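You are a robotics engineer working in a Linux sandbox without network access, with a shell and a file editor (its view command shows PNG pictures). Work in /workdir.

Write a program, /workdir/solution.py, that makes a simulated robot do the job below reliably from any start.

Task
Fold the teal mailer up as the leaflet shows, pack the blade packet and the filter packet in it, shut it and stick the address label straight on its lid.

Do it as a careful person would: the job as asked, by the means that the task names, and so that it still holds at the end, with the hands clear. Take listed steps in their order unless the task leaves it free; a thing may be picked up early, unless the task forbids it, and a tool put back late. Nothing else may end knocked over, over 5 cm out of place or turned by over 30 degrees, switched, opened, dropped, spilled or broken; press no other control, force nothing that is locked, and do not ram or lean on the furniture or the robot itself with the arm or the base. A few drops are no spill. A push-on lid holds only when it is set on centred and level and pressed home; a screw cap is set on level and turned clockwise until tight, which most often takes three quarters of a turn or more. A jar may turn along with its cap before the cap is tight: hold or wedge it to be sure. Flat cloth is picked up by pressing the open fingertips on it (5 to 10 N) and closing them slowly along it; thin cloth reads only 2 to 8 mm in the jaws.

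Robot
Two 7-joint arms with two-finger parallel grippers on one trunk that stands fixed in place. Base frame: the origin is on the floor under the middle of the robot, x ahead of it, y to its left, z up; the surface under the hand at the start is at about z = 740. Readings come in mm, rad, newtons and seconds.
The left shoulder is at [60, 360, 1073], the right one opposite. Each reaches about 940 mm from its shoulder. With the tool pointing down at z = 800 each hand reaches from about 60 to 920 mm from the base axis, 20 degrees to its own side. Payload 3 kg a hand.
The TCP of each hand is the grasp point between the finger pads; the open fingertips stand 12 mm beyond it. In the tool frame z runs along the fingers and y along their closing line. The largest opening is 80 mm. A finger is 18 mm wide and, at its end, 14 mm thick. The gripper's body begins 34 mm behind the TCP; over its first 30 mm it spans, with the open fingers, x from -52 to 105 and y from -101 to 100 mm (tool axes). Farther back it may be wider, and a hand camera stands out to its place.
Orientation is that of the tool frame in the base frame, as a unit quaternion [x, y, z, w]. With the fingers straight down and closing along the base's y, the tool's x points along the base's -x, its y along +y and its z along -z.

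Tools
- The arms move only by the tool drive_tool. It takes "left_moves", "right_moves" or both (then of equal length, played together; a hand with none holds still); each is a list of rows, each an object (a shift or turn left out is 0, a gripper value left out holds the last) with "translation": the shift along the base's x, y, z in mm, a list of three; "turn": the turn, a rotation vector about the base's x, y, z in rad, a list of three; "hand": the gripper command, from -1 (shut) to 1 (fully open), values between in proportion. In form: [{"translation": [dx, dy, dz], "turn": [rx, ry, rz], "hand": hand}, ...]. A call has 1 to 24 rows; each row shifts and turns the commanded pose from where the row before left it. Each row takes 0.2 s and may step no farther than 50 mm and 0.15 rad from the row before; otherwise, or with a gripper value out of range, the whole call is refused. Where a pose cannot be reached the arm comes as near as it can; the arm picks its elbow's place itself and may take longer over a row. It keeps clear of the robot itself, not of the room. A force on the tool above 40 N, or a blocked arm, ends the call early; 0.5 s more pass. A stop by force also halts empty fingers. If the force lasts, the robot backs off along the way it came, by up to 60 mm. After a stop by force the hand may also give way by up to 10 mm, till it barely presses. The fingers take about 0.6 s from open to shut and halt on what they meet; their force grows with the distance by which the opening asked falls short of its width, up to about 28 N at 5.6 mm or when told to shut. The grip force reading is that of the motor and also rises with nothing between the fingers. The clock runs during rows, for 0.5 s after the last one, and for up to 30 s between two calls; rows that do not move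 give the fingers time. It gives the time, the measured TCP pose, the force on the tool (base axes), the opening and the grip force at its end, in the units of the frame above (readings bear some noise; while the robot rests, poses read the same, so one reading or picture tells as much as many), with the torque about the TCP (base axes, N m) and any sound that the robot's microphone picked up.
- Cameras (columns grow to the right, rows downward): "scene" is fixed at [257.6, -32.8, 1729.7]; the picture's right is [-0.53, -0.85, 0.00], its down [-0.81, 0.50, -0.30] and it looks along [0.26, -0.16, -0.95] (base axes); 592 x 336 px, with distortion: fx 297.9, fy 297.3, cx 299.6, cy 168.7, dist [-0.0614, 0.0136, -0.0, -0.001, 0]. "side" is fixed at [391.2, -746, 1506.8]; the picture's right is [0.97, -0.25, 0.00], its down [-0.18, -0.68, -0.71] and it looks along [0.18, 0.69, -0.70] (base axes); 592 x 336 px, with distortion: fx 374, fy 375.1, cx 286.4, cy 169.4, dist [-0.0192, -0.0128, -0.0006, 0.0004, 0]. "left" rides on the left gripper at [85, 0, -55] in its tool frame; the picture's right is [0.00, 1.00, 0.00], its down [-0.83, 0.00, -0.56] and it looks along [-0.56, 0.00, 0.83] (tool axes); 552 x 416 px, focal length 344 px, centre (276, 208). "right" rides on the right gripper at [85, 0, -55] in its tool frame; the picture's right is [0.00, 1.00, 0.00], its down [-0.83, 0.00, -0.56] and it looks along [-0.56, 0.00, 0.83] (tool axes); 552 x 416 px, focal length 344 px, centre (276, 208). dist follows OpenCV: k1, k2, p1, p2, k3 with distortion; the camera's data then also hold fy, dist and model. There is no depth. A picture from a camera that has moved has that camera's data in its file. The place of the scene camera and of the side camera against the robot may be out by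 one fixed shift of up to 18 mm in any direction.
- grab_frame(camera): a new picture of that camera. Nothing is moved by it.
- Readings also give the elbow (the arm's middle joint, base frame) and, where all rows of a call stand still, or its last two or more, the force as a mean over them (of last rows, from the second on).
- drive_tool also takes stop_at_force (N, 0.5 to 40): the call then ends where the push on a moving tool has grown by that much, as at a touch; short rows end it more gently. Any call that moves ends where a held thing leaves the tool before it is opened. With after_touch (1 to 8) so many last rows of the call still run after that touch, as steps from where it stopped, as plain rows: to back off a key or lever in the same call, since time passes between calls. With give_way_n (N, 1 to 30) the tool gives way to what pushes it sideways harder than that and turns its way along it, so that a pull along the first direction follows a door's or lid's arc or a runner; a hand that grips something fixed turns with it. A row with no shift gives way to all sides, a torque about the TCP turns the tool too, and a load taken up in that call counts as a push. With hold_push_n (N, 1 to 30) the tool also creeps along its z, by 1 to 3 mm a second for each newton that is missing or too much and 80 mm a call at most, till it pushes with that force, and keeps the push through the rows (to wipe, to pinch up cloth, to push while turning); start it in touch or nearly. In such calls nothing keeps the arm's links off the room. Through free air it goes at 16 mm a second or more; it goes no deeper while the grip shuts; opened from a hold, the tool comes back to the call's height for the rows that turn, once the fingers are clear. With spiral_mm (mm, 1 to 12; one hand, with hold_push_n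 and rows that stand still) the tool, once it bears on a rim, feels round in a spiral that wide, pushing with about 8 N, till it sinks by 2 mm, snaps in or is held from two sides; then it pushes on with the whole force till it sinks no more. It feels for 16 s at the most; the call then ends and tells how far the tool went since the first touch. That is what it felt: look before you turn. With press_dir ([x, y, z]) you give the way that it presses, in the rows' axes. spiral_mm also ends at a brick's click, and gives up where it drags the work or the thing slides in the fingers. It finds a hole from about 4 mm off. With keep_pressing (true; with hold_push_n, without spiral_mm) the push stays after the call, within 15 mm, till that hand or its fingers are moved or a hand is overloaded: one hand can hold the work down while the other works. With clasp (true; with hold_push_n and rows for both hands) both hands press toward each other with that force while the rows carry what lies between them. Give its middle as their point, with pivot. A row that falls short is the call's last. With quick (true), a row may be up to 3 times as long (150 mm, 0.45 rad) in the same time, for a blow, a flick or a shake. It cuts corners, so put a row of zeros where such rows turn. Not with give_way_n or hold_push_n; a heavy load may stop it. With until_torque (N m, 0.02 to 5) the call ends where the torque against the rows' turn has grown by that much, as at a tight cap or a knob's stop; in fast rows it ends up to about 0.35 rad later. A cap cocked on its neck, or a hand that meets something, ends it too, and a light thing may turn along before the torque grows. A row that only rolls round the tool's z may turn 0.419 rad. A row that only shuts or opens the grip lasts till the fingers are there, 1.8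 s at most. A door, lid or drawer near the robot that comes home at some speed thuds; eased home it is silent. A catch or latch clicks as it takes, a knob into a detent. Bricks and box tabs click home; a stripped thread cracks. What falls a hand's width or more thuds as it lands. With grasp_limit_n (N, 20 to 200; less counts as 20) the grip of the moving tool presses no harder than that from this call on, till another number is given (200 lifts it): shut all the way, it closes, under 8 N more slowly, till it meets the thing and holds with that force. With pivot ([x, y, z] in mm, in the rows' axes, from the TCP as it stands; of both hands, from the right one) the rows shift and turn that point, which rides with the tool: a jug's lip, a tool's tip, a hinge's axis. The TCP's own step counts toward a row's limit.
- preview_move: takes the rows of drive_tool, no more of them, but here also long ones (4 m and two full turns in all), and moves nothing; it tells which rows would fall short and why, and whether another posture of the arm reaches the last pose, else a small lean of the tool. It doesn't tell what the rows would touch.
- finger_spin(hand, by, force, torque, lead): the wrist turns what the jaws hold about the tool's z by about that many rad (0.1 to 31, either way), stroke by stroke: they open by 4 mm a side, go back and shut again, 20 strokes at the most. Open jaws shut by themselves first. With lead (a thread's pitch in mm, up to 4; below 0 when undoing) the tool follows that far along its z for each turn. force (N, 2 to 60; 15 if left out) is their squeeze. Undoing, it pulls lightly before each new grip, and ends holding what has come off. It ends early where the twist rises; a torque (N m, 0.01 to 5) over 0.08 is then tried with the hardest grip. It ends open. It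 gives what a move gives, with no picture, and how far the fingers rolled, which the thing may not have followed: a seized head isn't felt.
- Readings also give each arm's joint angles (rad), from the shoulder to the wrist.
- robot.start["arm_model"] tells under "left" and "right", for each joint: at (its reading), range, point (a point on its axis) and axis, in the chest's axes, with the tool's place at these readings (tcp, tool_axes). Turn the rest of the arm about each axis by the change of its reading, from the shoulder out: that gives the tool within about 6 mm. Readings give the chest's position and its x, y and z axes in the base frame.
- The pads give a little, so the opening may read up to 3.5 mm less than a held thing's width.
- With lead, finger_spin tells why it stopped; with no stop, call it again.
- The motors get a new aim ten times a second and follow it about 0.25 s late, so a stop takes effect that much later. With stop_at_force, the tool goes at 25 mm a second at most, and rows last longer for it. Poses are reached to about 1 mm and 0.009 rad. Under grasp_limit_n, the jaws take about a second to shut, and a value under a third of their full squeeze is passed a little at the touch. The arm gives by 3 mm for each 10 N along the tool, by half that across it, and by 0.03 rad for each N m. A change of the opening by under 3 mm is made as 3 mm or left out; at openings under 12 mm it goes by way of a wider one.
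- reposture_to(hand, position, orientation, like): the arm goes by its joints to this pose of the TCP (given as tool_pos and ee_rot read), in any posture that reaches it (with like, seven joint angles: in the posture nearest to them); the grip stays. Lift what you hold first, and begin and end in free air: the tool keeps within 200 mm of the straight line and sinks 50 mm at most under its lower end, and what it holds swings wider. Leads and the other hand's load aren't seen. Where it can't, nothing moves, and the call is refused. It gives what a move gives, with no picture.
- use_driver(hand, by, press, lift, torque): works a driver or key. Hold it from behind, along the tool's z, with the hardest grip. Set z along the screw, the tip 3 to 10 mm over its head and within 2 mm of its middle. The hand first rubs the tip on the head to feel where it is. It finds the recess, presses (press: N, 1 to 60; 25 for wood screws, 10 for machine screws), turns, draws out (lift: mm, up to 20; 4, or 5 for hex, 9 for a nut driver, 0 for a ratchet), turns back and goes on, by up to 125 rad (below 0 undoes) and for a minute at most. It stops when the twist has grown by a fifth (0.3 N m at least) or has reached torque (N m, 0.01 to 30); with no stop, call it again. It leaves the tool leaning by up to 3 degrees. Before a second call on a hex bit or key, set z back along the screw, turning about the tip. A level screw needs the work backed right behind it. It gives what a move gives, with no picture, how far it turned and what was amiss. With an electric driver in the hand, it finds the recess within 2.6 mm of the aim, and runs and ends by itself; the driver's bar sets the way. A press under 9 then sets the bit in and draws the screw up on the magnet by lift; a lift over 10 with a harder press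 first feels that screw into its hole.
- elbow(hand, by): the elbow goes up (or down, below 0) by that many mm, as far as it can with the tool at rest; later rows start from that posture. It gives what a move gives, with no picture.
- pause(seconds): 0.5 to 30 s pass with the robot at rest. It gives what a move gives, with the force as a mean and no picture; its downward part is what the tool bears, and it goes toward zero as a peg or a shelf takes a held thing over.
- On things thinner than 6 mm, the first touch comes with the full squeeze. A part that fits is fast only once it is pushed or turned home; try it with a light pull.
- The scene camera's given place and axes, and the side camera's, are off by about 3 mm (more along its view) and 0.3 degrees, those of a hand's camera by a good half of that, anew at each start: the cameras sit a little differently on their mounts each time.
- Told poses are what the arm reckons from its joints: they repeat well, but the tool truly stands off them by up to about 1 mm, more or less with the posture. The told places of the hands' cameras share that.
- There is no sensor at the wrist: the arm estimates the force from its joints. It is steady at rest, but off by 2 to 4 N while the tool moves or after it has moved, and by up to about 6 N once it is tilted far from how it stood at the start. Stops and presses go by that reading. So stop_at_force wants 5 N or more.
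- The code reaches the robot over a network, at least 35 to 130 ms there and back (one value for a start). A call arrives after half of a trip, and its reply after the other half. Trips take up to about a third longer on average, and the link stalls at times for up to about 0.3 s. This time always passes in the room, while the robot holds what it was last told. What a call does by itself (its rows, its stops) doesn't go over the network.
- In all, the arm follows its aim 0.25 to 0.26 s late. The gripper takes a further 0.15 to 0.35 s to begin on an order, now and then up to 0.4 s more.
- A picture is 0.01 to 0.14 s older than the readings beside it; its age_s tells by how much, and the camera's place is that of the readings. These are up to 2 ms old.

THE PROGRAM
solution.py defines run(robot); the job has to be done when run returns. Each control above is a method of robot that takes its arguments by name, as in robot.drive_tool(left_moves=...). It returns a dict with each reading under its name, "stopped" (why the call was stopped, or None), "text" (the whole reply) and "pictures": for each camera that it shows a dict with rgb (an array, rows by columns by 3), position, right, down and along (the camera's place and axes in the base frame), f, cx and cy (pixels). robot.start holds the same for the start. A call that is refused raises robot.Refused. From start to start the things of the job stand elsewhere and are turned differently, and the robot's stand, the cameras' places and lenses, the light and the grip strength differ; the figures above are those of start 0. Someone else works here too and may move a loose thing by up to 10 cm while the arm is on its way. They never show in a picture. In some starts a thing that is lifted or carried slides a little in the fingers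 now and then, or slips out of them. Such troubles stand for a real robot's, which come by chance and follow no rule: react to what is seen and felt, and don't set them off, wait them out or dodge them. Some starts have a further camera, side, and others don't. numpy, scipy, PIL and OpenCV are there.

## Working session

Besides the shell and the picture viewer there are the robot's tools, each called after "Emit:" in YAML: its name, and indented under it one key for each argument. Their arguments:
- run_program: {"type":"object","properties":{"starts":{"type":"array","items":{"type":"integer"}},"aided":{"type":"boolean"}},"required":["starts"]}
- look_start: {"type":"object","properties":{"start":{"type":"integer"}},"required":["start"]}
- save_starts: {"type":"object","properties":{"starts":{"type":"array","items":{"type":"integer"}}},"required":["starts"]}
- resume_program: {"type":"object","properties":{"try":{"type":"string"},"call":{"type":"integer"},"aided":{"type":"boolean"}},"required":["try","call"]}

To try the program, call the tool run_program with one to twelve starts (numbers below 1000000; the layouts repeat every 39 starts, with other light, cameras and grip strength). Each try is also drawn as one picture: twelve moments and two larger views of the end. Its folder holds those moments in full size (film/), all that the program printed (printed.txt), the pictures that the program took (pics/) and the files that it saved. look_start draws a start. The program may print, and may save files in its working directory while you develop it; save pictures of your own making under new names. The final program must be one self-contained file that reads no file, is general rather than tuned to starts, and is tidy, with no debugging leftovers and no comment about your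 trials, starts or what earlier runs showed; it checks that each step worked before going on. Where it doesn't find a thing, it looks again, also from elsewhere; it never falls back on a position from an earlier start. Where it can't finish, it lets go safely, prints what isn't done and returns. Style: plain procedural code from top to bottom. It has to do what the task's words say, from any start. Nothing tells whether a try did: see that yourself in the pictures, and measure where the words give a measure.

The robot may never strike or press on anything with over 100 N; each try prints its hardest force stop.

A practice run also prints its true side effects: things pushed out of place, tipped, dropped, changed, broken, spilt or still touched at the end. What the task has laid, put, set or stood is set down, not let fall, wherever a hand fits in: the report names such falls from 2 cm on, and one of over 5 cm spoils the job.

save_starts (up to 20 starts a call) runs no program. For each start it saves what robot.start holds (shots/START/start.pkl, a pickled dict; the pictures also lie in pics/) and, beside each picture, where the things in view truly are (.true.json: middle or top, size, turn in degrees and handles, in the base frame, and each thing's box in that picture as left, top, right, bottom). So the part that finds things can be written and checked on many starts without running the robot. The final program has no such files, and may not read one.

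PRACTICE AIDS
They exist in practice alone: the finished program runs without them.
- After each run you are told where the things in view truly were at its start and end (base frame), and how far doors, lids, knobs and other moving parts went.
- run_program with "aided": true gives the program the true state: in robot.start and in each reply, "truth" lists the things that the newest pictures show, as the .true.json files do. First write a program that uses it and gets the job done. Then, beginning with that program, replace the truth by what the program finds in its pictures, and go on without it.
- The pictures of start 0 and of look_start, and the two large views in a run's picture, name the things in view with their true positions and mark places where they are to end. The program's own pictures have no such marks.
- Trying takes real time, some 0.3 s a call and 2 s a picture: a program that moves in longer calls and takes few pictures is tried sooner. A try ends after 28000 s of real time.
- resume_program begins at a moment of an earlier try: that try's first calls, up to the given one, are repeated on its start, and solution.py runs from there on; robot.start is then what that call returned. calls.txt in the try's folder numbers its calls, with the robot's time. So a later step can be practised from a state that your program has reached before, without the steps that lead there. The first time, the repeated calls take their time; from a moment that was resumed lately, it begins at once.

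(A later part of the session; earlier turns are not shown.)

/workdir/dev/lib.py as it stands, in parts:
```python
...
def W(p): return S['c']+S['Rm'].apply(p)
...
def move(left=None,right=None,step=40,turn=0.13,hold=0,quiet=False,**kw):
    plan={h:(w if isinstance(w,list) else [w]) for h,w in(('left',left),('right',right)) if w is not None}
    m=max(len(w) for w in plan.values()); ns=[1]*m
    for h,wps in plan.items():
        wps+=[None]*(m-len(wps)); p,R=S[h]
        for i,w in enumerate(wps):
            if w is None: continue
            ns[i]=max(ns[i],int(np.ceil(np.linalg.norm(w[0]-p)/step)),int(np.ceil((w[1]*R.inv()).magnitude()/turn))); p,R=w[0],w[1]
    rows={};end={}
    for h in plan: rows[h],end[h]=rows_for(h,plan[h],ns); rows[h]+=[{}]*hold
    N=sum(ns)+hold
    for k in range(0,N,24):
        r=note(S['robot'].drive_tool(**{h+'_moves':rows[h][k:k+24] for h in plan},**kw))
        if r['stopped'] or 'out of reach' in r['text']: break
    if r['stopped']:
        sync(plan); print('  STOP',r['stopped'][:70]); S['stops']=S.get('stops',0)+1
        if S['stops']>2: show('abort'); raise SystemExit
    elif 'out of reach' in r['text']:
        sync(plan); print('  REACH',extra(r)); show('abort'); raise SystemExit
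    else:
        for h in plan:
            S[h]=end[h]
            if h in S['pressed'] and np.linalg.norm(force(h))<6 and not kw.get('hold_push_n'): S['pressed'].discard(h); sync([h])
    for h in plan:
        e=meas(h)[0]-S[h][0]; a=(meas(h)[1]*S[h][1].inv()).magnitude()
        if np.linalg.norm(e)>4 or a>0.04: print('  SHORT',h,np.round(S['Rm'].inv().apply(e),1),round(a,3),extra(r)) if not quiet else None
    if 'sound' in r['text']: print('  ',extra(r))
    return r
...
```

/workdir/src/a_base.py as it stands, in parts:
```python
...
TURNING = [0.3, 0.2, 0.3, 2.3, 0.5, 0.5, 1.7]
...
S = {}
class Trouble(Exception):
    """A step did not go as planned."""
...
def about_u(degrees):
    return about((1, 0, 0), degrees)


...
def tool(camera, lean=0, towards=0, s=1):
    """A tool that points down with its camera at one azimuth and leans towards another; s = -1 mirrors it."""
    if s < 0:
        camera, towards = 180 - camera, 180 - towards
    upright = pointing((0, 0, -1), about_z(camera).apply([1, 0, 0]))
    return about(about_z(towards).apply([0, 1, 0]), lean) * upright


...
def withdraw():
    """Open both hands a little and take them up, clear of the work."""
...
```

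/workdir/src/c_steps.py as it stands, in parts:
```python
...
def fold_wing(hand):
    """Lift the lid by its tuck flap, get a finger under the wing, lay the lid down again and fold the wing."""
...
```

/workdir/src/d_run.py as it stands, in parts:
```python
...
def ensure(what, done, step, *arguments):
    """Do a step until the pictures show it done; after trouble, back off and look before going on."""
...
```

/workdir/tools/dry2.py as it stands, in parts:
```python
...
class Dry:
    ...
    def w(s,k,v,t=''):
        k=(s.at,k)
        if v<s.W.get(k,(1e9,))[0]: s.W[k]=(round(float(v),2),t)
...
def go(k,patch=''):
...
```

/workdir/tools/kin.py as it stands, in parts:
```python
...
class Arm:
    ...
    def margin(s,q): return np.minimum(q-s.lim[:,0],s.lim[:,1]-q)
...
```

```bash
cd /workdir; cat src/c_steps.py
```

```text
# ---------------------------------------------------------------- moving the mailer

def placed(pose, points):
    return about_z(pose[2]).apply(np.c_[points, np.zeros(len(points))])[:, :2] + pose[:2]


def mid_lane(yaw):
    """The pose at which the flat blank, turned to this yaw, lies in the middle of the free part of the table."""
    corners = placed(vec(0, 0, yaw), [corner for *_, outline in PANELS.values() for corner in outline])
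    middle = (corners.min(0) + corners.max(0)) / 2
    return vec(S['edge'] + 188 - middle[0], S['lane'] - middle[1], yaw)


def route(goal, turn):
    """The poses through which the mailer goes to the goal while it turns by so much."""
    yaw = S['pose']['mailer'][2]
    if abs(turn) < 10:
        return [goal]
    return [mid_lane(yaw + k * turn) for k in np.linspace(0, 1, int(abs(turn) / 12) + 2)] + [goal]


def riding(hand, poses, lift=0):
    """The waypoints that keep a hand in its place on the mailer as that goes through these poses."""
    p, R, way = tip(hand), attitude(hand), []
    for pose in poses:
        use_frame(pose)
        way.append(at(p + raised(lift), R))
    use_frame(S['pose']['mailer'])
    return way


def now_at(pose):
    S['pose']['mailer'] = vec(*pose)
    use_frame(pose)


def feeder_rim():
    corners = placed(S['pose']['feeder'], [(-60, 59), (-60, -59), (-25, -83), (25, -83), (60, -59), (60, 59)])
    return np.concatenate([np.linspace(a, b, 20) for a, b in zip(corners, np.roll(corners, 1, 0))])


def feeder_reach(x0, x1):
    """The largest y that the feeder and its label take up between these two x."""
    x, y = feeder_rim().T
    return max(y[(x > x0) & (x < x1)], default=-1000)


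def room_for_caging():
    u, v, _ = np.array([to_frame(vec(x, y, TABLE)) for x, y in feeder_rim()]).T
    u, v = u * side('right'), np.abs(v - 125)
    return not ((u < 250) & (v < 35) | (u < 168) & (v < 118)).any()


def nudge_from_feeder():
    """Push the flat blank away from the feeder by the end of a back ear, with the hand leaning clear of the feeder."""
    s = side('right')
    R = tool(0, 30, 180, s)
    repose('left', at(vec(-s * 380, 60, 320), tool(0, s=-s)), LOOKING)
    arrive('right', vec(s * 152, 72, 110), R, 0, NUDGING, out=0)
    move({'right': at(vec(s * 152, 72, 7), R)}, step=20)
    press('right', 5, 5)
    move_pressing({'right': shifted('right', (-s * 68, 0, 0))}, 5, step=6)
    move({'right': [shifted('right', (s * 3, 0, 5)), shifted('right', raised(100))]})
    now_at((*to_base((-s * 60, 0, 0))[:2], S['pose']['mailer'][2]))


def push_flat(goal):
    """Cage the flat blank between fingertips in the notches behind its back ears, and slide it."""
    R = {hand: tool(0, s=side(hand)) for hand in HANDS}

    def in_notches(u, v, z):
        return {hand: at(vec(side(hand) * u, v, tip(hand)[2] if z is None else z), R[hand], 0) for hand in HANDS}

    for hand in HANDS:
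        repose(hand, in_notches(160, 125, 220)[hand], CAGING)
    move(in_notches(132, 125, 110))
    check_still_there()
    move(in_notches(132, 125, 2.5), step=20)
    move_pressing({hand: shifted(hand) for hand in HANDS}, 5, rest=4)
    move_pressing(in_notches(122, 121.5, None), 5, step=5)
    poses = route(goal, wrap(goal[2] - S['pose']['mailer'][2]))
    poses[-1] = goal + (2 * np.sign(goal[0] - [S['pose']['mailer'], *poses][-2][0]), 0, 0)
    move_pressing({hand: riding(hand, poses) for hand in HANDS}, 5, step=6, turn=0.05)
    now_at(goal)
    move({hand: [shifted(hand, (side(hand) * 3, 0, 5)), shifted(hand, (side(hand) * 3, 0, 100))] for hand in HANDS})


def carry(hand, goal, lift=12, turn=0):
    """Lift the pinched mailer a little and set it down at the goal."""
    way = [shifted(hand, raised(lift))] + riding(hand, route(goal, turn), lift)
    move({hand: way}, step=15, turn=0.09, rest=2)
    now_at(goal)
    move({hand: shifted(hand, raised(-lift))}, step=6, rest=2)
    check_card(hand)


def turn_round(hand, panel, goal):
    """Turn the mailer end for end by its raised front wall or tuck flap."""
    s = side(hand)
    spot = (-s * 40, -91) if panel == 'front' else (-s * 30, 247)
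    lean = np.interp(S['edge'], (315, 465), (20, 6))
    slope = 90 - S['folds']['front'] if panel == 'front' else S['folds']['tuck'] - 90
    pinch(hand, on_panel(panel, S['folds'], spot), about_u(slope) * tool(180, lean, 0, s), TURNING, out=0)
    way = -OUTWARD[hand]
    carry(hand, goal, 20, way * ((goal[2] - S['pose']['mailer'][2]) * way % 360))
    let_go(hand)
    look()


def pinch_front(hand, u):
    s, fold = side(hand), S['folds']['front']
    p = on_panel('front', S['folds'], (s * u, -88))
    pinch(hand, p, about_u(90 - fold) * tool(0, 26, 0, s), PINCHING_WALL)


def pinch_tuck(hand, u, lean, posture):
    s, fold = side(hand), S['folds']['tuck']
    pinch(hand, on_panel('tuck', {'tuck': fold}, (s * u, 240)), about_u(fold - 90) * tool(0, lean, 0, s), posture)


def nearer_hand():
    return 'left' if S['lane'] > 0 else 'right'


def bring(x, y, yaw, within=(5, 12, 3)):
    """Have the mailer at this pose, by whatever handle it offers so far."""
    goal = vec(x, y, yaw)
    miss = goal - S['pose']['mailer']
    miss[2] = wrap(miss[2])
    for _ in range(5):
        if (np.abs(miss) <= within).all():
            return
        handle = 'front' if S['folds']['front'] > 60 else 'tuck' if S['folds']['tuck'] > 60 else None
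        if handle is None:
            push_flat(goal) if room_for_caging() else nudge_from_feeder()
            look()
        elif abs(miss[2]) > 90:
            turn_round(nearer_hand(), handle, goal)
        else:
            pinch_front('left', 45) if handle == 'front' else pinch_tuck('left', 20, 20, PINCHING_TUCK)
            carry('left', goal)
            let_go('left')
            look()
        miss = goal - S['pose']['mailer']
        miss[2] = wrap(miss[2])
    raise Trouble('the mailer does not go where it is put')


# ---------------------------------------------------------------- folding

def bring_over_edge(panel, within=(3, 12, 3)):
    """Have the front wall or the tuck flap overhang the table's edge, and leave room before the robot's stand."""
    end = S['edge'] - min(26, S['edge'] - STAND - 82)
    bring(*((end + 110.3, S['lane'], -90) if panel == 'front' else (end + 267.7, S['lane'], 90)), within)


def fold_at_edge(panel):
    """Fold the front wall or the tuck flap up from below, where it overhangs the table's edge."""
    bring_over_edge(panel)
    holder = nearer_hand()
    hand = OTHER[holder]
    e, hold, end, most = (-1, 28, -110.3, 137) if panel == 'front' else (1, 146.6, 267.7, 176)
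    u, R = 32 * side(hand), tool(-90 * e, 44, 90 * e)
    low = R if S['edge'] > STAND + 125 else tool(-90 * e, 37, 90 * e)

    def under(fold):
        turned = low if fold < 10 else R
        return touching(panel, {panel: fold}, (u, end - e * np.interp(fold, (0, 25), (5, 11))), turned), turned

    def sweep(folds, step):
        move({hand: [at(*under(fold)) for fold in folds]}, step, rest=2)

    entry = under(0)[0] + (0, 4 * e, 0)
    arrive(hand, entry + low.apply([0, 0, -110]), low, 0, UNDER_EDGE)
    hold_down(holder, (12 * side(holder), hold), tool(90 * e, 42, -90 * e), 80, 24, HOLDING_FAR)
    move({hand: at(entry, low)}, step=12)
    sweep(np.linspace(0, 60, 9), 8)
    sweep(np.linspace(60, most, 13), 10)
    if panel == 'front':
        sweep((145, 152, 159, 163), 2.5)
    dwell(16)
    sweep(np.linspace(max(most, 150), 80 if panel == 'front' else 93, 11), 10)
    move({hand: [shifted(hand, (0, 25 * e, 10)), shifted(hand, (40 * side(hand), 40 * e, 120))],
          holder: [shifted(holder, raised(30)), shifted(holder, raised(120))]})
    look({panel: 92, ('front ear', 1): -29, ('front ear', -1): -29} if panel == 'front' else {panel: 104})


def fold_wing(hand):
    """Lift the lid by its tuck flap, get a finger under the wing, lay the lid down again and fold the wing."""
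    bring_over_edge('tuck', (12, 14, 5))
    s, holder = side(hand), OTHER[hand]
    wing, R = ('wing', s), tool(180, 46, 0, s)

    def sweep(first, last, step):
        folds = np.linspace(first, last, 8)
        spots = [(s * 114, np.interp(fold, (40, 90), (180, 166))) for fold in folds]
        move({hand: [at(touching(wing, {wing: fold}, spot, R), R) for fold, spot in zip(folds, spots)]}, step)

    arrive(hand, vec(s * 190, 150, 140), tool(180, 30, 0, s), 0, HOOKING, out=20)
    pinch_tuck(holder, 20, 20, PINCHING_TUCK)
    flat = swung(holder, (0, 216.6, CARD / 2), about_u(8))
    move({holder: shifted(holder, raised(45)), hand: at(vec(s * 160, 180, 60), R)}, step=15)
    move({hand: [at(vec(s * 150, 180, 10), R), at(vec(s * 111, 180, 10), R)]}, step=12)
    move({holder: flat}, step=5)
    press(holder, 14, keep=True)
    sweep(45, 100, 12)
    sweep(100, 156, 12)
    dwell(12)
    sweep(156, 90, 15)
    move({hand: [shifted(hand, (s * 20, 0, 10)), shifted(hand, (s * 50, 0, 100))]})
    let_go(holder)
    look({wing: 95})


def fold_back_wall():
    """Tip the lid over the table's edge, then push it up into a tent, so the back wall folds and the lid lies back."""
    overhang = 35
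    pinch_tuck('left', 15, 22, LIFTING_TUCK)
    carry('left', vec(S['edge'] + 112 + overhang, S['lane'], 90), 6)
    hold_down('right', (6 * side('right'), -31), tool(-90, 18, -175), 0, 22, HOLDING_BASE)
    offset, R = tip('left') - vec(0, 216.6, CARD / 2), attitude('left')

    def tent(back, slope, wrist):
        crease = on_panel('lid', {'back': back, 'lid': slope - back}, (0, 216.6))
        return at(crease + about_u(wrist).apply(offset), about_u(wrist) * R)

    def on_edge(back):
        a = np.radians(back)
        return -np.degrees(np.arctan2(58 * np.sin(a), 58 + overhang - 58 * np.cos(a)))

    seesaw = [tent(back, on_edge(back), wrist) for back, wrist in ((4, -4), (8, -8), (12, -12), (16, -15), (20, -17))]
    move_pressing({'left': seesaw}, 7, step=2)
    move({'left': [tent(30, -30, -20), tent(45, -30, -22), tent(60, -27, -24)]}, step=4, rest=1)
    move({'left': [tent(80, -21, -24), tent(100, -12, -22), tent(120, -3, -18), tent(139, 5, -14)]}, step=8)
    dwell(15)
    move({'left': [tent(120, 2, -10), tent(100, 0, -5), tent(80, 2, 0)]}, step=10, rest=2)
    let_go('left')
    move({'right': shifted('right', raised(110))}, step=25)
    look({'back': 73, 'lid': -80, 'tuck': 94})


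def bring_for_side(room):
    """Have the mailer near the middle, with so much room between its centre and the feeder."""
    x = min(550, S['edge'] + 235)
    bring(x, max(-40, feeder_reach(x - 70, x + 130) + 262, feeder_reach(x - 30, x + 45) + room), 90, (12, 15, 4))


def fold_back_ear(hand):
    s = side(hand)
    ear = ('back ear', s)

    def holding(fold):
        Rp, tp = panel_frames({'back': 86, ear: fold})[ear]
        return tp + Rp @ vec(s * 114, 91, 0), pointing(Rp @ vec(-s * 0.15, -1, 0), Rp @ vec(s, 0, 0))

    start = S['folds'][ear]
    p, R = holding(start)
    wide = p + (0, (86 - S['folds']['back']) * 0.6, 0)
    arrive(hand, wide + raised(80), R, 56, PINCHING_EAR)
    move({hand: at(wide, R)}, step=20)
    move({hand: at(p, R, 0)}, rest=4)
    check_card(hand)
    move({hand: [at(*holding(fold)) for fold in np.linspace(start, 135, 10)[1:]]}, rest=2)
    dwell(4)
    move({hand: [at(*holding(fold)) for fold in (120, 105, 90, 80)]})
    grip(hand, 24)
    move({hand: shifted(hand, raised(70))})


def fold_front_ear(hand):
    s = side(hand)
    ear, R = ('front ear', s), tool(-90, 10, 0, s)
    folds = [-40] + list(range(-25, 141, 15)) + [152]
    way = [touching(ear, {'front': S['folds']['front'], ear: fold}, (s * 122, -87), R, 5 * (fold == -40))
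           for fold in folds]
    move({hand: at(way[0] + raised(80), R, 0)})
    move({hand: at(way[0], R)}, step=25)
    move({hand: [at(p, R) for p in way[1:]]}, step=12, rest=2)
    dwell(3)
    move({hand: [at(p, R) for p in way[-2:6:-1]] + [at(way[7] + (s * 4, 0, 70), R)]}, step=20)


def fold_ears(hand):
    bring_for_side(240)
    s, holder = side(hand), OTHER[hand]
    pinch_front(holder, 56 if hand == 'left' else 52)
    press(holder, 10, keep=True)
    fold_back_ear(hand)
    fold_front_ear(hand)
    let_go(holder)
    look({('back ear', s): 78, ('front ear', s): 85})


def pinch_back_upright(hand):
    s = side(hand)

    def holding(fold):
        return on_panel('back', {'back': fold}, (s * 83, 90)), about_u(fold - 90) * tool(0, 32, 0, s)

    pinch(hand, *holding(min(S['folds']['back'] + 3, 89)), PINCHING_WALL, 40, out=20)
    move({hand: at(*holding(89))}, step=4, rest=1)


def raise_flap(hand, pivot):
    """Tip the mailer with the holding hand, get a finger under the side flap, set it down and push the flap up."""
    s, holder = side(hand), OTHER[hand]

    def corner(u, z, lean):
        k = np.radians(lean)
        return at(vec(s * (u + 14 * np.cos(k)), -8, z - 14 * np.sin(k)), tool(-90, lean, 0, s), 0)

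    def arc(radius, fold, lean):
        return corner(88 + radius * np.cos(np.radians(fold)), radius * np.sin(np.radians(fold)), lean)

    repose(hand, corner(240, 210, 41), ROLLING)
    move({hand: corner(225, 125, 41)})
    flat = shifted(holder)
    tilt = np.degrees((120 if pivot > 100 else 108) / (pivot + 208))
    move({holder: swung(holder, (-s * pivot, 0, 0), about((0, -s, 0), tilt)), hand: corner(222, 66, 41)}, step=12)
    move({hand: arc(107, 38, 41)}, step=12)
    move({holder: flat}, step=5)
    press(holder, 8, keep=True)
    move({hand: [arc(104, fold, 41 * (90 - fold) / 52) for fold in np.linspace(46, 90, 6)]}, step=12)


def roll_flap(hand):
    """Roll the upright flap over the ears, squeeze it shut and press its tabs into their slots."""
    s = side(hand)

    def astride(u, z, gap):
        return at(vec(s * u, -8, z), tool(-90, s=s), gap)

    move({hand: [astride(91, 98, 10), astride(82, 85, 26), astride(77, 68, 42)]}, step=6)
    move({hand: [astride(77, 50, 42), astride(79, 36, 34), astride(82, 28, 26)]}, step=5)
    move({hand: astride(82, 21, 26)}, step=3, rest=2)
    for u, gap in ((82, 16), (84.5, 0), (84, 13)):
        move({hand: astride(u, 20, gap)}, rest=3)
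    press(hand, 12)
    for gap in (7, 14):
        grip(hand, gap)
        press(hand, 20)
    move({hand: shifted(hand, raised(4), 24)}, rest=3)
    move({hand: shifted(hand, raised(80))})


def fold_side(hand):
    bring_for_side(395 if hand == 'right' else 240)
    s, holder = side(hand), OTHER[hand]
    first = not side_locked(holder)
    if first:
        pinch_back_upright(holder)
    else:
        pinch_front(holder, 52)
    press(holder, 8 if first else 10, keep=True)
    raise_flap(hand, 208 if first else 88)
    roll_flap(hand)
    let_go(holder)
    look({(name, s): 90 for name in ('outer', 'top', 'inner', 'front ear', 'back ear')} | {'back': 89, 'front': 88})


def ears_in(hand):
    return min(S['folds'][name, side(hand)] for name in ('front ear', 'back ear')) > 55


def side_locked(hand):
    outer, top, inner = (S['folds'][name, side(hand)] for name in ('outer', 'top', 'inner'))
    return outer > 80 and outer + top + inner > 255


# ---------------------------------------------------------------- packing and shutting

def take_packet(name, across, camera, lean=0):
    """Grip a packet across its width (0) or length (90) with the left hand, its camera near this azimuth."""
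    use_frame((0, 0, 0))
    x, y, yaw = S['pose'][name]
    camera += wrap(yaw + across - camera, 180)
    R = tool(camera, lean, camera)
    move({'left': at(vec(x, y, max(130, tip('left')[2] - 100)), R, 80)})
    move({'left': at(vec(x, y, 130), R)})
    x, y, yaw = check_packet(name)
    camera += wrap(yaw + across - camera, 180)
    R, S['width'] = tool(camera, lean, camera), PACKETS[name][across == 0]
    move({'left': [at(vec(x, y, 50), R, min(80, S['width'] + 24)), at(vec(x, y, 6), R)]}, step=20)
    grip('left', 0, 4)
    check_packet_held()


def check_packet_held():
    if abs(reading('left', 'finger_gap') - S['width'] + 1) > 5:
        raise Trouble('the packet is not in the fingers')


def set_packet_down(p, R):
    move({'left': [at(p + raised(35), R), at(p, R)]}, step=15, rest=1)
    check_packet_held()
    grip('left', S['width'] + 7, 4)
    move({'left': shifted('left', raised(115))}, step=30)


def far_back(name):
    return S['pose'][name][0] > S['edge'] + 300


def lies_handy(name):
    """Whether a packet is out of the mailer's way and can be gripped any way round."""
    return placed(S['pose'][name], footprint(name))[:, 1].min() > S['lane'] + 236 and not far_back(name)


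def move_aside(name):
    """Lay a packet on bare table beside the lane, with its long side along x."""
    x, y = free_spot(name)
    across = 90 if name == 'filter' and abs(wrap(S['pose'][name][2], 180)) > 45 else 0
    lean = 12 * far_back(name)
    take_packet(name, across, 180, lean)
    R = tool(180 - across, lean, 180 - across)
    move({'left': shifted('left', raised(36))}, step=20)
    move({'left': at(vec(x, y, 42), R)}, step=30)
    set_packet_down(vec(x, y, 7), R)
    S['pose'][name] = vec(x, y, 0)
    check_packet(name)


def bring_for_packing():
    x = min(535, S['edge'] + 215)
    bring(x, max(-40, feeder_reach(x - 100, x + 200) + 170), 90, (15, 20, 6))


def pack(name):
    """Lay the blade packet along the back wall, or the filter packet in front of it."""
    mailer = S['pose']['mailer']
    camera, v = (0, 2) if name == 'blade' else (90, -14)
    take_packet(name, camera, mailer[2] + camera)
    use_frame(mailer)
    R = tool(camera)
    move({'left': shifted('left', raised(94))}, step=30)
    move({'left': at(vec(0, v, 100), R)}, step=30)
    set_packet_down(vec(0, v, 17), R)
    if name == 'blade':
        R = tool(90)
        move({'left': at(vec(0, -32, 127), R, 40)})
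        move({'left': [at(vec(0, -32, 50), R), at(vec(0, -32, 16.5), R)]}, step=20)
        move({'left': at(vec(0, 2, 16.5), R)}, step=6, rest=1)
        move({'left': [shifted('left', (0, -5, 0)), shifted('left', (0, -5, 120))]}, step=30)
    S['pose'][name] = vec(*to_base((0, 28 if name == 'blade' else v, 0))[:2], mailer[2])
    check_packet(name)
    look()


def packed(name):
    use_frame(S['pose']['mailer'])
    u, v, _ = np.abs(to_frame(vec(*S['pose'][name][:2], TABLE)))
    return u < 60 and v < 40


def raise_lid():
    """With the left hand on the side wall, swing the lid up by its tuck flap and open the flap out a little."""
    s = side('right')

    def holding(lid, slope):
        folds = {'back': 91, 'lid': lid, 'tuck': slope - 91 - lid}
        return on_panel('tuck', folds, (s * 28, 234)), about_u(slope - 90) * tool(0, 12, 0, s)

    wall, R = vec(-s * 79, -36, 67.5), tool(0, 48, 0, -s)
    arrive('left', wall + (-s * 10, 0, 50), R, 0, PINCHING_WALL, out=20)
    move({'left': at(wall + raised(3), R)}, step=15)
    press('left', 16, 6, keep=True)
    folds = S['folds']
    start = folds['back'] + folds['lid'] - 91
    p, R = holding(start, folds['back'] + folds['lid'] + folds['tuck'])
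    arrive('right', p + R.apply([0, 0, -70]), R, 50, PINCHING_TUCK, out=20)
    move({'right': [at(p + R.apply([0, 0, -14]), R), at(p + R.apply([0, 0, -14]), R, 20)]}, step=20, rest=2)
    move({'right': at(p, R)}, step=8)
    grip('right', 0)
    check_card('right')
    lids = [lid for lid in range(-72, 37, 12) if lid > start + 5]
    move({'right': [at(*holding(lid, np.interp(lid, (-72, -48, -36), (110, 126, 128)))) for lid in lids]}, step=15)
    move({'left': [shifted('left', (-s * 6, 0, 12)), shifted('left', (-s * 90, 0, 60))]}, step=20)
    move({'right': [at(*holding(lid, 128)) for lid in (45, 55)]}, step=12)


def shut_lid():
    """Hold the lid between the left fingers, bend the tuck flap in behind the front wall and press the lid home."""
    bring_for_packing()
    s = side('right')
    R = tool(-90, 34, -90)

    def astride(lid, back=0):
        on_lid, behind = on_panel('lid', {'back': 91, 'lid': lid}, (-s * 25, 154), -CARD / 2), vec(-s * 25, 55.5, 45)
        span = behind - on_lid
        R = about_u(np.degrees(np.arctan2(span[2], span[1]))) * tool(0, 10, 0, -s)
        return (on_lid + behind) / 2 - R.apply([0, 0, back + 1.5]), R, np.linalg.norm(span)

    def on_tuck(lid, tuck, v, gap=0):
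        return at(touching('tuck', {'back': 91, 'lid': lid, 'tuck': tuck}, (s * 10, v), R, gap), R, 0)

    def on_lid(lid, gap=0):
        return at(touching('lid', {'back': 91, 'lid': lid}, (s * 10, 203), R, gap), R, 0)

    raise_lid()
    arrive('left', *astride(55, 50), BEHIND_LID)
    move({'left': at(*astride(55, 10))}, step=20)
    move({'left': at(*astride(55))}, step=3)
    let_go('right', 60)
    move({'right': on_tuck(55, 40, 254.6, 25)})
    move({'right': [on_tuck(55, tuck, 254.6) for tuck in (45, 58, 70, 82, 94, 106, 116)]}, step=8, rest=1)
    move({'left': [at(*astride(lid)) for lid in (60, 65, 70)],
          'right': [on_tuck(lid, 116, v) for lid, v in ((60, 253.6), (65, 248.6), (70, 242.6))]}, step=3, rest=1)
    move({'right': [shifted('right', (0, -18, 8)), shifted('right', (0, -18, 45)), on_lid(70, 10)]}, step=15)
    move({'right': [on_lid(lid) for lid in (70, 76, 82, 88)]}, step=4)
    press('right', 12, 8)
    dwell(10)
    move({'left': shifted('left', attitude('left').apply([0, 0, -80]))}, step=25)
    move({'right': shifted('right', raised(14))}, step=3, rest=3)
    move({'right': shifted('right', raised(120))}, step=15)
    look({'back': 89, 'lid': 91, 'tuck': 90})


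# ---------------------------------------------------------------- the label

def in_reach(hand, way):
    rows, _ = rows_for({hand: way}, 1000, 1)
    return 'out of reach' not in S['robot'].preview_move(**{f'{hand}_moves': rows[hand]})['text']


def come_to_label():
    """Find a skew of the right hand and a posture of its arm from which the label can be taken."""
    for skew, posture in LABEL_GRIPS:
        R = about(about_u(-40).apply([0, 0, 1]), skew) * tool(0, 50, -90)
        try:
            repose('right', at(vec(0, -70, 200), R), posture)
        except Trouble:
            continue
        if in_reach('right', [at(vec(0, v, z), R) for v, z in ((-50, 90), (-50, 72), (-20, 72), (-10, 200))]):
            return R
    raise Trouble('the label is out of reach')


def peel_label():
    """Pinch the end of the label that sticks out of the feeder, and peel it off upwards."""
    use_frame(check_label())
    R = come_to_label()
    move({'right': at(vec(0, -50, 90), R, 24)})
    move({'right': [at(vec(0, -50, 75), R), at(vec(0, -22, 75), R)]}, step=10, rest=1)
    move({'right': at(vec(0, -22, 83), R)}, step=3, rest=1)
    grip('right', 0, 6, grasp_limit_n=20)
    move({'right': [at(vec(0, v, z), R) for v, z in ((-21, 87), (-20, 92), (-17, 103), (-10, 125))]}, step=2, rest=1)
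    move({'right': shifted('right', raised(75))})
    return R


def lay_label(R):
    """Lay the label's far end on the lid, press it there, let go of the near end and dab the whole label down."""
    mailer = S['pose']['mailer']
    use_frame(mailer)
    use_frame((*to_base((20, 1, 0))[:2], mailer[2] + 180))
    finger = tool(90, 35, 90)
    repose('left', at(vec(-30, 60, 200), finger), PRESSING_LABEL)
    repose('right', at(vec(60, -40, 220), R), LABEL_GRIPS[0][1])
    move({'right': at(vec(0, -9, 160), R)}, step=30, rest=2)
    check_label_held()
    move({'right': at(vec(0, -9, 106), R)}, step=10)
    move({'right': at(vec(0, -21, 78), R), 'left': at(vec(0, 30, 110), finger, 0)}, step=4, rest=2)
    move({'left': [at(vec(0, 20, 80), finger), at(vec(0, 20, 66), finger)]}, step=8)
    press('left', 10, 6, keep=True)
    across = R.apply([0, 7, 0])
    move({'right': shifted('right', across * np.sign(across[2]), 14)}, rest=4)
    move({'right': [shifted('right', (0, -30, 0)), shifted('right', (10, -60, 50))]}, step=4)
    move({'left': shifted('left', raised(20)), 'right': shifted('right', (290, 30, 110))}, step=20)
    finger = tool(90, 10, 90)
    for v in (19, 31, 6, -6, -19, -31):
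        for u in (-10, 10):
            spot = vec(u, v - 7, 61.5 - v / 38)
            move({'left': [shifted('left', raised(9)), at(spot + raised(7), finger), at(spot, finger)]}, step=20)
            press('left', 8, 3)
    move({'left': shifted('left', raised(80))}, step=15)


def stick_label():
    lay_label(peel_label())
    look()
    check_label_stuck()
```

```bash
cd /workdir; cat tools/dry2.py; cat tools/lay.py
```

```text
"kinematics-only run of src/ over layouts: reach, joint limits, arm-arm, hand vs feeder/leaflet"
import sys,pickle,traceback,numpy as np,os
sys.path.insert(0,'/workdir/tools')
from kin import *; from lay import things,EDGE
from geom import hand_parts
H=('left','right')
def dense(V):
    return np.concatenate([V,(V[:,None]*.5+V[None]*.5).reshape(-1,3),(V[:,None]*.25+V[None]*.75).reshape(-1,3)])
HP=np.unique(np.concatenate([dense(V) for V in hand_parts(0).values()]).round(),axis=0)
class Dry:
    class Refused(Exception): pass
    def __init__(s,k):
        s.start=pickle.load(open(f'/workdir/shots/{k}/start.pkl','rb')); s.th=things(k); s.edge=EDGE[k]; s.W={}; s.t=0; s.path=[]
        s.arm={h:Arm(s.start['arm_model'][h]) for h in H}; s.q={h:np.array(s.start[h+'_joint angles']) for h in H}
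        s.cmd={h:[np.array(s.start[h+'_tool_pos']),Rot.from_quat(s.start[h+'_ee_rot']),80.] for h in H}
        l=s.th.get('address label'); y=np.radians(l['yaw']); s.feeder=np.r_[np.array(l['centre'][:2])+45*np.array([-np.sin(y),np.cos(y)]),l['yaw']]
    def where(s):
        st=[f for f in traceback.extract_stack() if f.filename=='src' and f.name not in('call','move','move_pressing','run','ensure','fold_mailer','repose','grip','press','rise')]
        return '/'.join(f.name for f in st[-3:])+(':%d'%st[-1].lineno if os.environ.get('LINE') else '')
    def w(s,k,v,t=''):
        k=(s.at,k)
        if v<s.W.get(k,(1e9,))[0]: s.W[k]=(round(float(v),2),t)
    def check(s,hs,ik=True):
        s.path.append((s.at,{h:(s.cmd[h][0].copy(),s.cmd[h][1].as_matrix(),s.q[h].copy()) for h in H}))
        for h in hs:
            p,R=s.cmd[h][:2]
            if ik:
                s.q[h],e=s.arm[h].ik(p,R.as_matrix(),s.q[h],it=12)
                if e>2: s.w(h+'_unreach',-e)
            mg=s.arm[h].margin(s.q[h])
            if mg.min()<0.06: s.w(h+'_lim',mg.min(),'j%d'%(mg.argmin()+1))
            P=R.apply(HP)+p; sp=spheres(s.arm[h],s.q[h]); C=np.array([x[1] for x in sp]); r=np.r_[np.zeros(len(P)),[x[2] for x in sp]]; P=np.r_[P,C]
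            Q=Rot.from_euler('z',-s.feeder[2],degrees=True).apply(P-np.r_[s.feeder[:2],740])
            d=min((np.linalg.norm(np.maximum(np.maximum(lo-Q,Q-hi),0),axis=1)-r).min() for lo,hi in(((-60,-59,0),(60,59,75)),((-25,-83,70),(25,-59,78))))
            if d<12 and 'peel' not in s.at and 'come_to' not in s.at: s.w(h+'_feeder',d)
            z=P[:,2]-740; d=np.maximum(s.edge+425+np.clip(z,0,290)*0.45-P[:,0],z-290)-r
            if d[np.abs(P[:,1])<330].min(initial=99)<10: s.w(h+'_leaflet',d[np.abs(P[:,1])<330].min())
            d=np.maximum(z,P[:,0]-165)-r
            if d.min()<20: s.w(h+'_platform',d.min())
            Pw=P[:len(HP)+14]; d=np.hypot(np.hypot(Pw[:,0]-60,np.abs(Pw[:,1])-360),np.maximum(Pw[:,2]-1073,0))-95-r[:len(HP)+14]
            if d.min()<20: s.w(h+'_trunk',d.min())
        dd,t=apart(s.arm['left'],s.q['left'],s.arm['right'],s.q['right'])
        if dd<58: s.w('arms',dd,t)
    def reply(s):
        r={'stopped':None,'text':'','time':s.t,'pictures':{'left':None,'right':None}}
        for h in H: r.update({h+'_tool_pos':s.cmd[h][0],h+'_ee_rot':s.cmd[h][1].as_quat(),h+'_finger_gap':max(2,s.cmd[h][2]),h+'_ft_force':[0,0,0],h+'_joint angles':s.q[h]})
        return r
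    def pause(s,seconds): s.t+=seconds; return s.reply()
    def grab_frame(s,camera): return s.reply()
    def preview_move(s,right_moves):
        q=s.q['right']; p,R=s.cmd['right'][:2]; r=s.reply()
        for m in right_moves:
            for k in range(3):
                p=p+np.array(m['translation'])/3; q,e=s.arm['right'].ik(p,R.as_matrix(),q,it=12)
                if e>2 or s.arm['right'].margin(q).min()<0.04: r['text']='out of reach'
        return r
    def reposture_to(s,hand,position,orientation,like):
        s.at=s.where(); a=s.arm[hand]; q0=s.q[hand].copy(); p=np.array(position); Rt=Rot.from_quat(orientation).as_matrix(); like=np.array(like,float); q=like.copy()
        for i in range(60):
            t,R,P,A=a.fk(q); e=np.r_[(p-t)/300,Rot.from_matrix(Rt@R.T).as_rotvec()]; J=np.r_[np.cross(A,t-P).T/300,A.T]; Ji=J.T@np.linalg.inv(J@J.T+1e-4*np.eye(6))
            dq=Ji@e+(np.eye(7)-Ji@J)@(like-q)*(0.4 if i<48 else 0); q=np.clip(q+dq*min(1,0.3/np.abs(dq).max()),a.lim[:,0]+.02,a.lim[:,1]-.02)
        if np.abs(e).max()>0.01 and 'come_to' in s.at: print('   refused',like); raise s.Refused('')
        if np.abs(e).max()>0.01: s.w(hand+'_repose_fail',-np.abs(e).max(),str(q.round(1)))
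        s.at+='~'; s.t+=0.5+np.abs(q-q0).max()
        for k in np.linspace(0,1,6)[1:]:
            s.q[hand]=q0+k*(q-q0); t,R,_,_=a.fk(s.q[hand]); s.cmd[hand][:2]=t,Rot.from_matrix(R); s.check([hand],False)
        s.cmd[hand][:2]=p,Rot.from_quat(orientation); return s.reply()
    def drive_tool(s,left_moves=None,right_moves=None,**kw):
        s.at=s.where(); mv={h:m for h,m in(('left',left_moves),('right',right_moves)) if m}; N=len(next(iter(mv.values()))); assert N<=24 and all(len(m)==N for m in mv.values()); acc=0
        for i in range(N):
            for h,m in mv.items():
                dp,v=np.array(m[i].get('translation',[0,0,0.])),np.array(m[i].get('turn',[0,0,0.])); assert np.linalg.norm(dp)<=50 and np.linalg.norm(v)<=.15
                c=s.cmd[h]; c[0]=c[0]+dp; c[1]=Rot.from_rotvec(v)*c[1]; acc+=np.linalg.norm(dp)+200*np.linalg.norm(v)
                if 'hand' in m[i]: c[2]=(m[i]['hand']+1)*40
            if acc>25 or i==N-1 and acc>1: s.check(mv); acc=0
        s.t+=N*.2+.6; return s.reply()
def go(k,patch=''):
    rb=Dry(k); G={}
    exec(compile(''.join(open('/workdir/src/'+f).read() for f in('a_base.py','b_vision.py','c_steps.py','d_run.py'))+patch,'src','exec'),G); S=G['S']
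    pose=lambda n:np.array([*rb.th[n]['centre'][:2],rb.th[n]['yaw']],float)
    def read_table(v): S['edge']=rb.edge; S['pose'].update(mailer=pose('teal mailer'),blade=pose('blade packet'),filter=pose('filter packet'),feeder=rb.feeder,label=pose('address label'))
    no=lambda *a,**k:None
    G.update(read_table=read_table,read_mailer=lambda v,e,*a:S['folds'].update(e),read_flat=no,read_packet=no,read_label=no,read_held_label=no,check_packet_held=no,print=lambda *a:'is folded' in a[0] or print(*a))
    G.update({n:no for n in G.get('DRY_SKIP',())})
    G['run'](rb); rb.G=G; return rb
def best(rbs,tag,h,n=16,top=5,other=True,likes=None):
    "search postures for hand h over the first contiguous stretch of path whose tags match"
    import re; o=[x for x in H if x!=h][0]; segs=[]
    for rb in rbs:
        I=[i for i,(a,_) in enumerate(rb.path) if re.search(tag,a)]; cut=[j for j in range(1,len(I)) if I[j]-I[j-1]>12]; I=I[:cut[0]] if cut else I
        last=max(j for j,i in enumerate(I) if j==0 or (rb.path[i][0].endswith('~') and np.abs(rb.path[i][1][h][0]-rb.path[i-1][1][h][0]).max()>0 and j<len(I)*0.6))
        P=[rb.path[i][1] for i in I[last+1:]]; P=[w for j,w in enumerate(P) if j%2==0]; segs.append(P)
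    out=[]; seen=[]
    for like in likes or [[0.5-q3,0.6,q3,2.1,q5,0.6,q7] for q3 in(-0.9,-0.4,0.1,0.6,1.0,1.4) for q5 in(-1.8,0,1.8) for q7 in(-2.6,-0.8,1.0)]:
        res=[];q0=None
        for rb,P in zip(rbs,segs):
            a=rb.arm[h]; q,e=near(a,*P[0][h][:2],np.array(like if q0 is None else q0,float))
            if q0 is None:
                if e>0.01 or any(np.abs(q-x).max()<0.25 for x in seen): break
                q0=q; seen.append(q)
            mg,cl=9,999
            for w in P:
                q,e=a.ik(*w[h][:2],q,it=12); mg=min(mg,a.margin(q).min() if e<3 else -e/100)
                if other: cl=min(cl,apart(a,q,rb.arm[o],w[o][2])[0])
            res.append((round(float(mg),2),int(cl)))
            if mg<-0.3: break
        else: out.append((min(min(m/0.3,c/70) for m,c in res),q0.round(1).tolist(),res))
    for x in sorted(out,reverse=True)[:top]: print('   %.2f'%x[0],x[1],x[2])
def near(a,p,Rt,like):
    q=like.copy()
    for i in range(60):
        t,R,P,A=a.fk(q); e=np.r_[(p-t)/300,Rot.from_matrix(Rt@R.T).as_rotvec()]; J=np.r_[np.cross(A,t-P).T/300,A.T]; Ji=J.T@np.linalg.inv(J@J.T+1e-4*np.eye(6))
        dq=Ji@e+(np.eye(7)-Ji@J)@(like-q)*(0.4 if i<40 else 0); q=np.clip(q+dq*min(1,0.3/np.abs(dq).max()),a.lim[:,0]+.02,a.lim[:,1]-.02)
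    return q,np.abs(e).max()
if __name__=='__main__':
    for k in map(int,sys.argv[1:]):
        rb=go(k); print('==',k,'edge',rb.edge,'lane',round(rb.G['S']['lane']),'t',round(rb.t))
        for (a,n),v in rb.W.items():
            if not(a.endswith('~') and n=='arms' and v[0]>20): print('   ',a,n,*v)
import json,glob,numpy as np,cv2,sys
sys.path.insert(0,'/workdir/tools')
def things(s):
    th={}
    for f in sorted(glob.glob(f'/workdir/shots/{s}/pics/*.true.json')):
        for t in json.load(open(f))['things']: th[t['name']]=t
    return th
if __name__=='__main__':
    names=set()
    for s in range(39):
        th=things(s); names|={n for n in th if 'teal' not in n}
        g=lambda n:(th[n]['centre'][0],th[n]['centre'][1],th[n]['yaw']) if n in th else None
        f=lambda x:'%4d %4d %4d'%x if x else '      -       '
        lf=th.get('mailer leaflet'); yp=th.get('yellow charging plug')
        print('%2d'%s,'M',f(g('teal mailer')),'| B',f(g('blade packet')),'| F',f(g('filter packet')),'| Fe',f(g('label feeder')),'| Lf',f(g('mailer leaflet')),'| Y',f(g('yellow charging plug')), 'side' if glob.glob(f'/workdir/shots/{s}/pics/*side.png') else '')
    print(names)
EDGE=[365, 415, 465, 415, 365, 415, 415, 365, 365, 265, 365, 465, 465, 465, 365, 465, 365, 465, 465, 465, 365, 415, 415, 465, 415, 465, 315, 415, 465, 315, 465, 465, 415, 465, 415, 465, 315, 465, 365]
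```

```bash
cd /workdir
python - <<'E'
import re
s=open('src/c_steps.py').read()
s=s.replace("""    lean = np.interp(S['edge'], (315, 465), (20, 6))
    slope""","""    slope""").replace("about_u(slope) * tool(180, lean, 0, s), TURNING, out=0)","about_u(slope) * tool(180, 20, 0, s), TURNING, out=0)")
open('src/c_steps.py','w').write(s)
E
cat > /tmp/t1.py <<'E'
import sys; sys.path.insert(0,'/workdir/tools')
from dry2 import *
for k in map(int,sys.argv[1:]):
    rb=go(k); print('==',k,rb.edge,round(rb.G['S']['lane']),[(a,n,*v) for (a,n),v in rb.W.items() if 'turn_round' in a and not(a.endswith('~') and n=='arms' and v[0]>20)])
E
(python /tmp/t1.py 0 2 6 11 23 30 35 > /tmp/o1 &  python /tmp/t1.py 9 33 31 29 1 28 15 > /tmp/o2; wait); cat /tmp/o1 /tmp/o2
```

```text
== 0 365 -60 []
== 2 465 -19 [('bring/turn_round/carry', 'right_unreach', -59.8, ''), ('bring/turn_round/carry', 'right_lim', 0.0, 'j4'), ('bring/turn_round/let_go', 'right_unreach', -18.04, ''), ('bring/turn_round/let_go', 'right_lim', 0.0, 'j4')]
== 6 415 -11 []
== 11 465 14 [('bring/turn_round/carry', 'left_unreach', -29.05, ''), ('bring/turn_round/carry', 'left_lim', 0.0, 'j4'), ('bring/turn_round/let_go', 'left_lim', 0.01, 'j4')]
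== 23 465 -18 [('bring/turn_round/carry', 'right_unreach', -51.28, ''), ('bring/turn_round/carry', 'right_lim', 0.0, 'j4'), ('bring/turn_round/let_go', 'right_unreach', -11.53, ''), ('bring/turn_round/let_go', 'right_lim', 0.0, 'j4')]
== 30 465 124 []
== 35 465 88 []
== 9 265 -13 []
== 33 465 123 []
== 31 465 -48 []
   refused [ 0.1  0.4  0.1  2.3 -2.1  0.6  0.9]
   refused [ 0.6  0.4 -0.6  2.3 -2.1  0.6  0.9]
   refused [-1.   0.7  1.   2.3 -1.2 -0.3 -0.7]
== 29 315 -60 []
== 1 415 11 []
== 28 465 26 [('bring/turn_round/carry', 'left_unreach', -2.54, '')]
== 15 465 2 [('bring/turn_round/carry', 'left_unreach', -15.27, ''), ('turn_round/look/views_from_both_sides', 'left_unreach', -6.91, '')]
```

```bash
cd /workdir; cat > /tmp/t2.py <<'E'
import sys; sys.path.insert(0,'/workdir/tools')
from dry2 import *
src=open('/workdir/src/c_steps.py').read()
i=src.index('def turn_round'); j=src.index('def pinch_front')
f=src[i:j]
lean,post=sys.argv[1],sys.argv[2]
patch='\n'+f.replace('tool(180, 20, 0, s), TURNING','tool(180, %s, 0, s), %s'%(lean,post))+'\ndef fold_wing(hand): raise SystemExit\n'
for k in map(int,sys.argv[3:]):
    rb=Dry.__new__(Dry)
    try: rb=go(k,patch.replace('raise SystemExit','raise Trouble("")').replace('def fold_wing(hand)','def withdraw(): pass\ndef ensure(w,d,s,*a):\n    if not d(): s(*a)\ndef print(*a): pass\ndef fold_wing(hand)'))
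    except SystemExit: pass
    P=[w for a,w in rb.path if 'turn_round' in a and 'look' not in a and not a.endswith('~')]; h='left' if rb.G['S']['lane']>0 else 'right'
    mg=np.array([rb.arm[h].margin(w[h][2]) for w in P])
    print('==',k,rb.edge,round(rb.G['S']['lane']),mg.min(0).round(2),[(a[-14:],n,*v) for (a,n),v in rb.W.items() if 'turn_round' in a and not(a.endswith('~') and n=='arms' and v[0]>20)])
E
(python /tmp/t2.py 6 "[1.9,1.0,-1.4,2.0,1.1,1.2,1.6]" 2 11 23 15 28 31 9 0 33 2>&1 | grep == > /tmp/o1 &  python /tmp/t2.py 13 TURNING 2 11 23 15 28 31 9 0 33 2>&1 | grep == > /tmp/o2; wait); cat /tmp/o1 /tmp/o2
```

```text
== 2 465 -19 [0.94 0.43 1.41 0.79 1.47 1.29 0.5 ] []
== 11 465 14 [0.94 0.42 1.41 0.76 1.47 1.3  0.49] []
== 23 465 -18 [0.94 0.43 1.41 0.78 1.47 1.29 0.5 ] []
== 15 465 2 [0.95 0.39 1.43 0.69 1.47 1.64 0.48] []
== 28 465 26 [0.93 0.44 1.4  0.82 1.47 1.63 0.53] []
== 31 465 -48 [0.92 0.48 1.37 0.91 1.46 1.61 0.57] []
== 9 265 -13 [0.25 0.63 1.13 0.54 1.28 1.35 0.36] [('rom_both_sides', 'arms', 50.0, 'l5.1/l5.4')]
== 0 365 -60 [0.54 0.68 1.18 0.61 1.35 1.08 0.55] [('rom_both_sides', 'arms', 49.0, 'l5.1/l5.4')]
== 33 465 123 [0.91 0.56 1.29 0.78 1.45 1.54 0.71] []
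== 2 465 -19 [1.92 0.49 2.54 0.65 2.14 1.   0.05] [('/pinch/arrive~', 'right_lim', 0.05, 'j7')]
== 11 465 14 [1.9  0.46 2.53 0.6  2.13 1.01 0.04] [('/pinch/arrive~', 'left_lim', 0.04, 'j7')]
== 23 465 -18 [1.92 0.48 2.54 0.64 2.14 1.01 0.05] [('/pinch/arrive~', 'right_lim', 0.05, 'j7')]
== 15 465 2 [1.85 0.34 2.53 0.37 2.11 1.03 0.02] [('/pinch/arrive~', 'left_lim', 0.02, 'j7')]
== 28 465 26 [1.95 0.52 2.59 0.69 2.15 0.99 0.06] []
== 31 465 -48 [2.04 0.59 2.6  0.75 2.18 0.96 0.11] []
== 9 265 -13 [1.67 1.1  2.08 0.35 1.91 0.7  0.  ] [('d/pinch/arrive', 'right_repose_fail', -0.04, '[ 0.4 -0.2  0.6  2.7  0.5  0.6  2.1]'), ('/pinch/arrive~', 'right_lim', 0.02, 'j7'), ('d/pinch/arrive', 'right_lim', 0.0, 'j7'), ('d/pinch/arrive', 'right_unreach', -10.17, ''), ('rn_round/pinch', 'right_lim', 0.02, 'j7')]
== 0 365 -60 [2.02 0.96 2.46 0.46 2.09 0.78 0.12] []
== 33 465 123 [2.38 0.72 2.62 0.63 2.33 0.89 0.28] []
```

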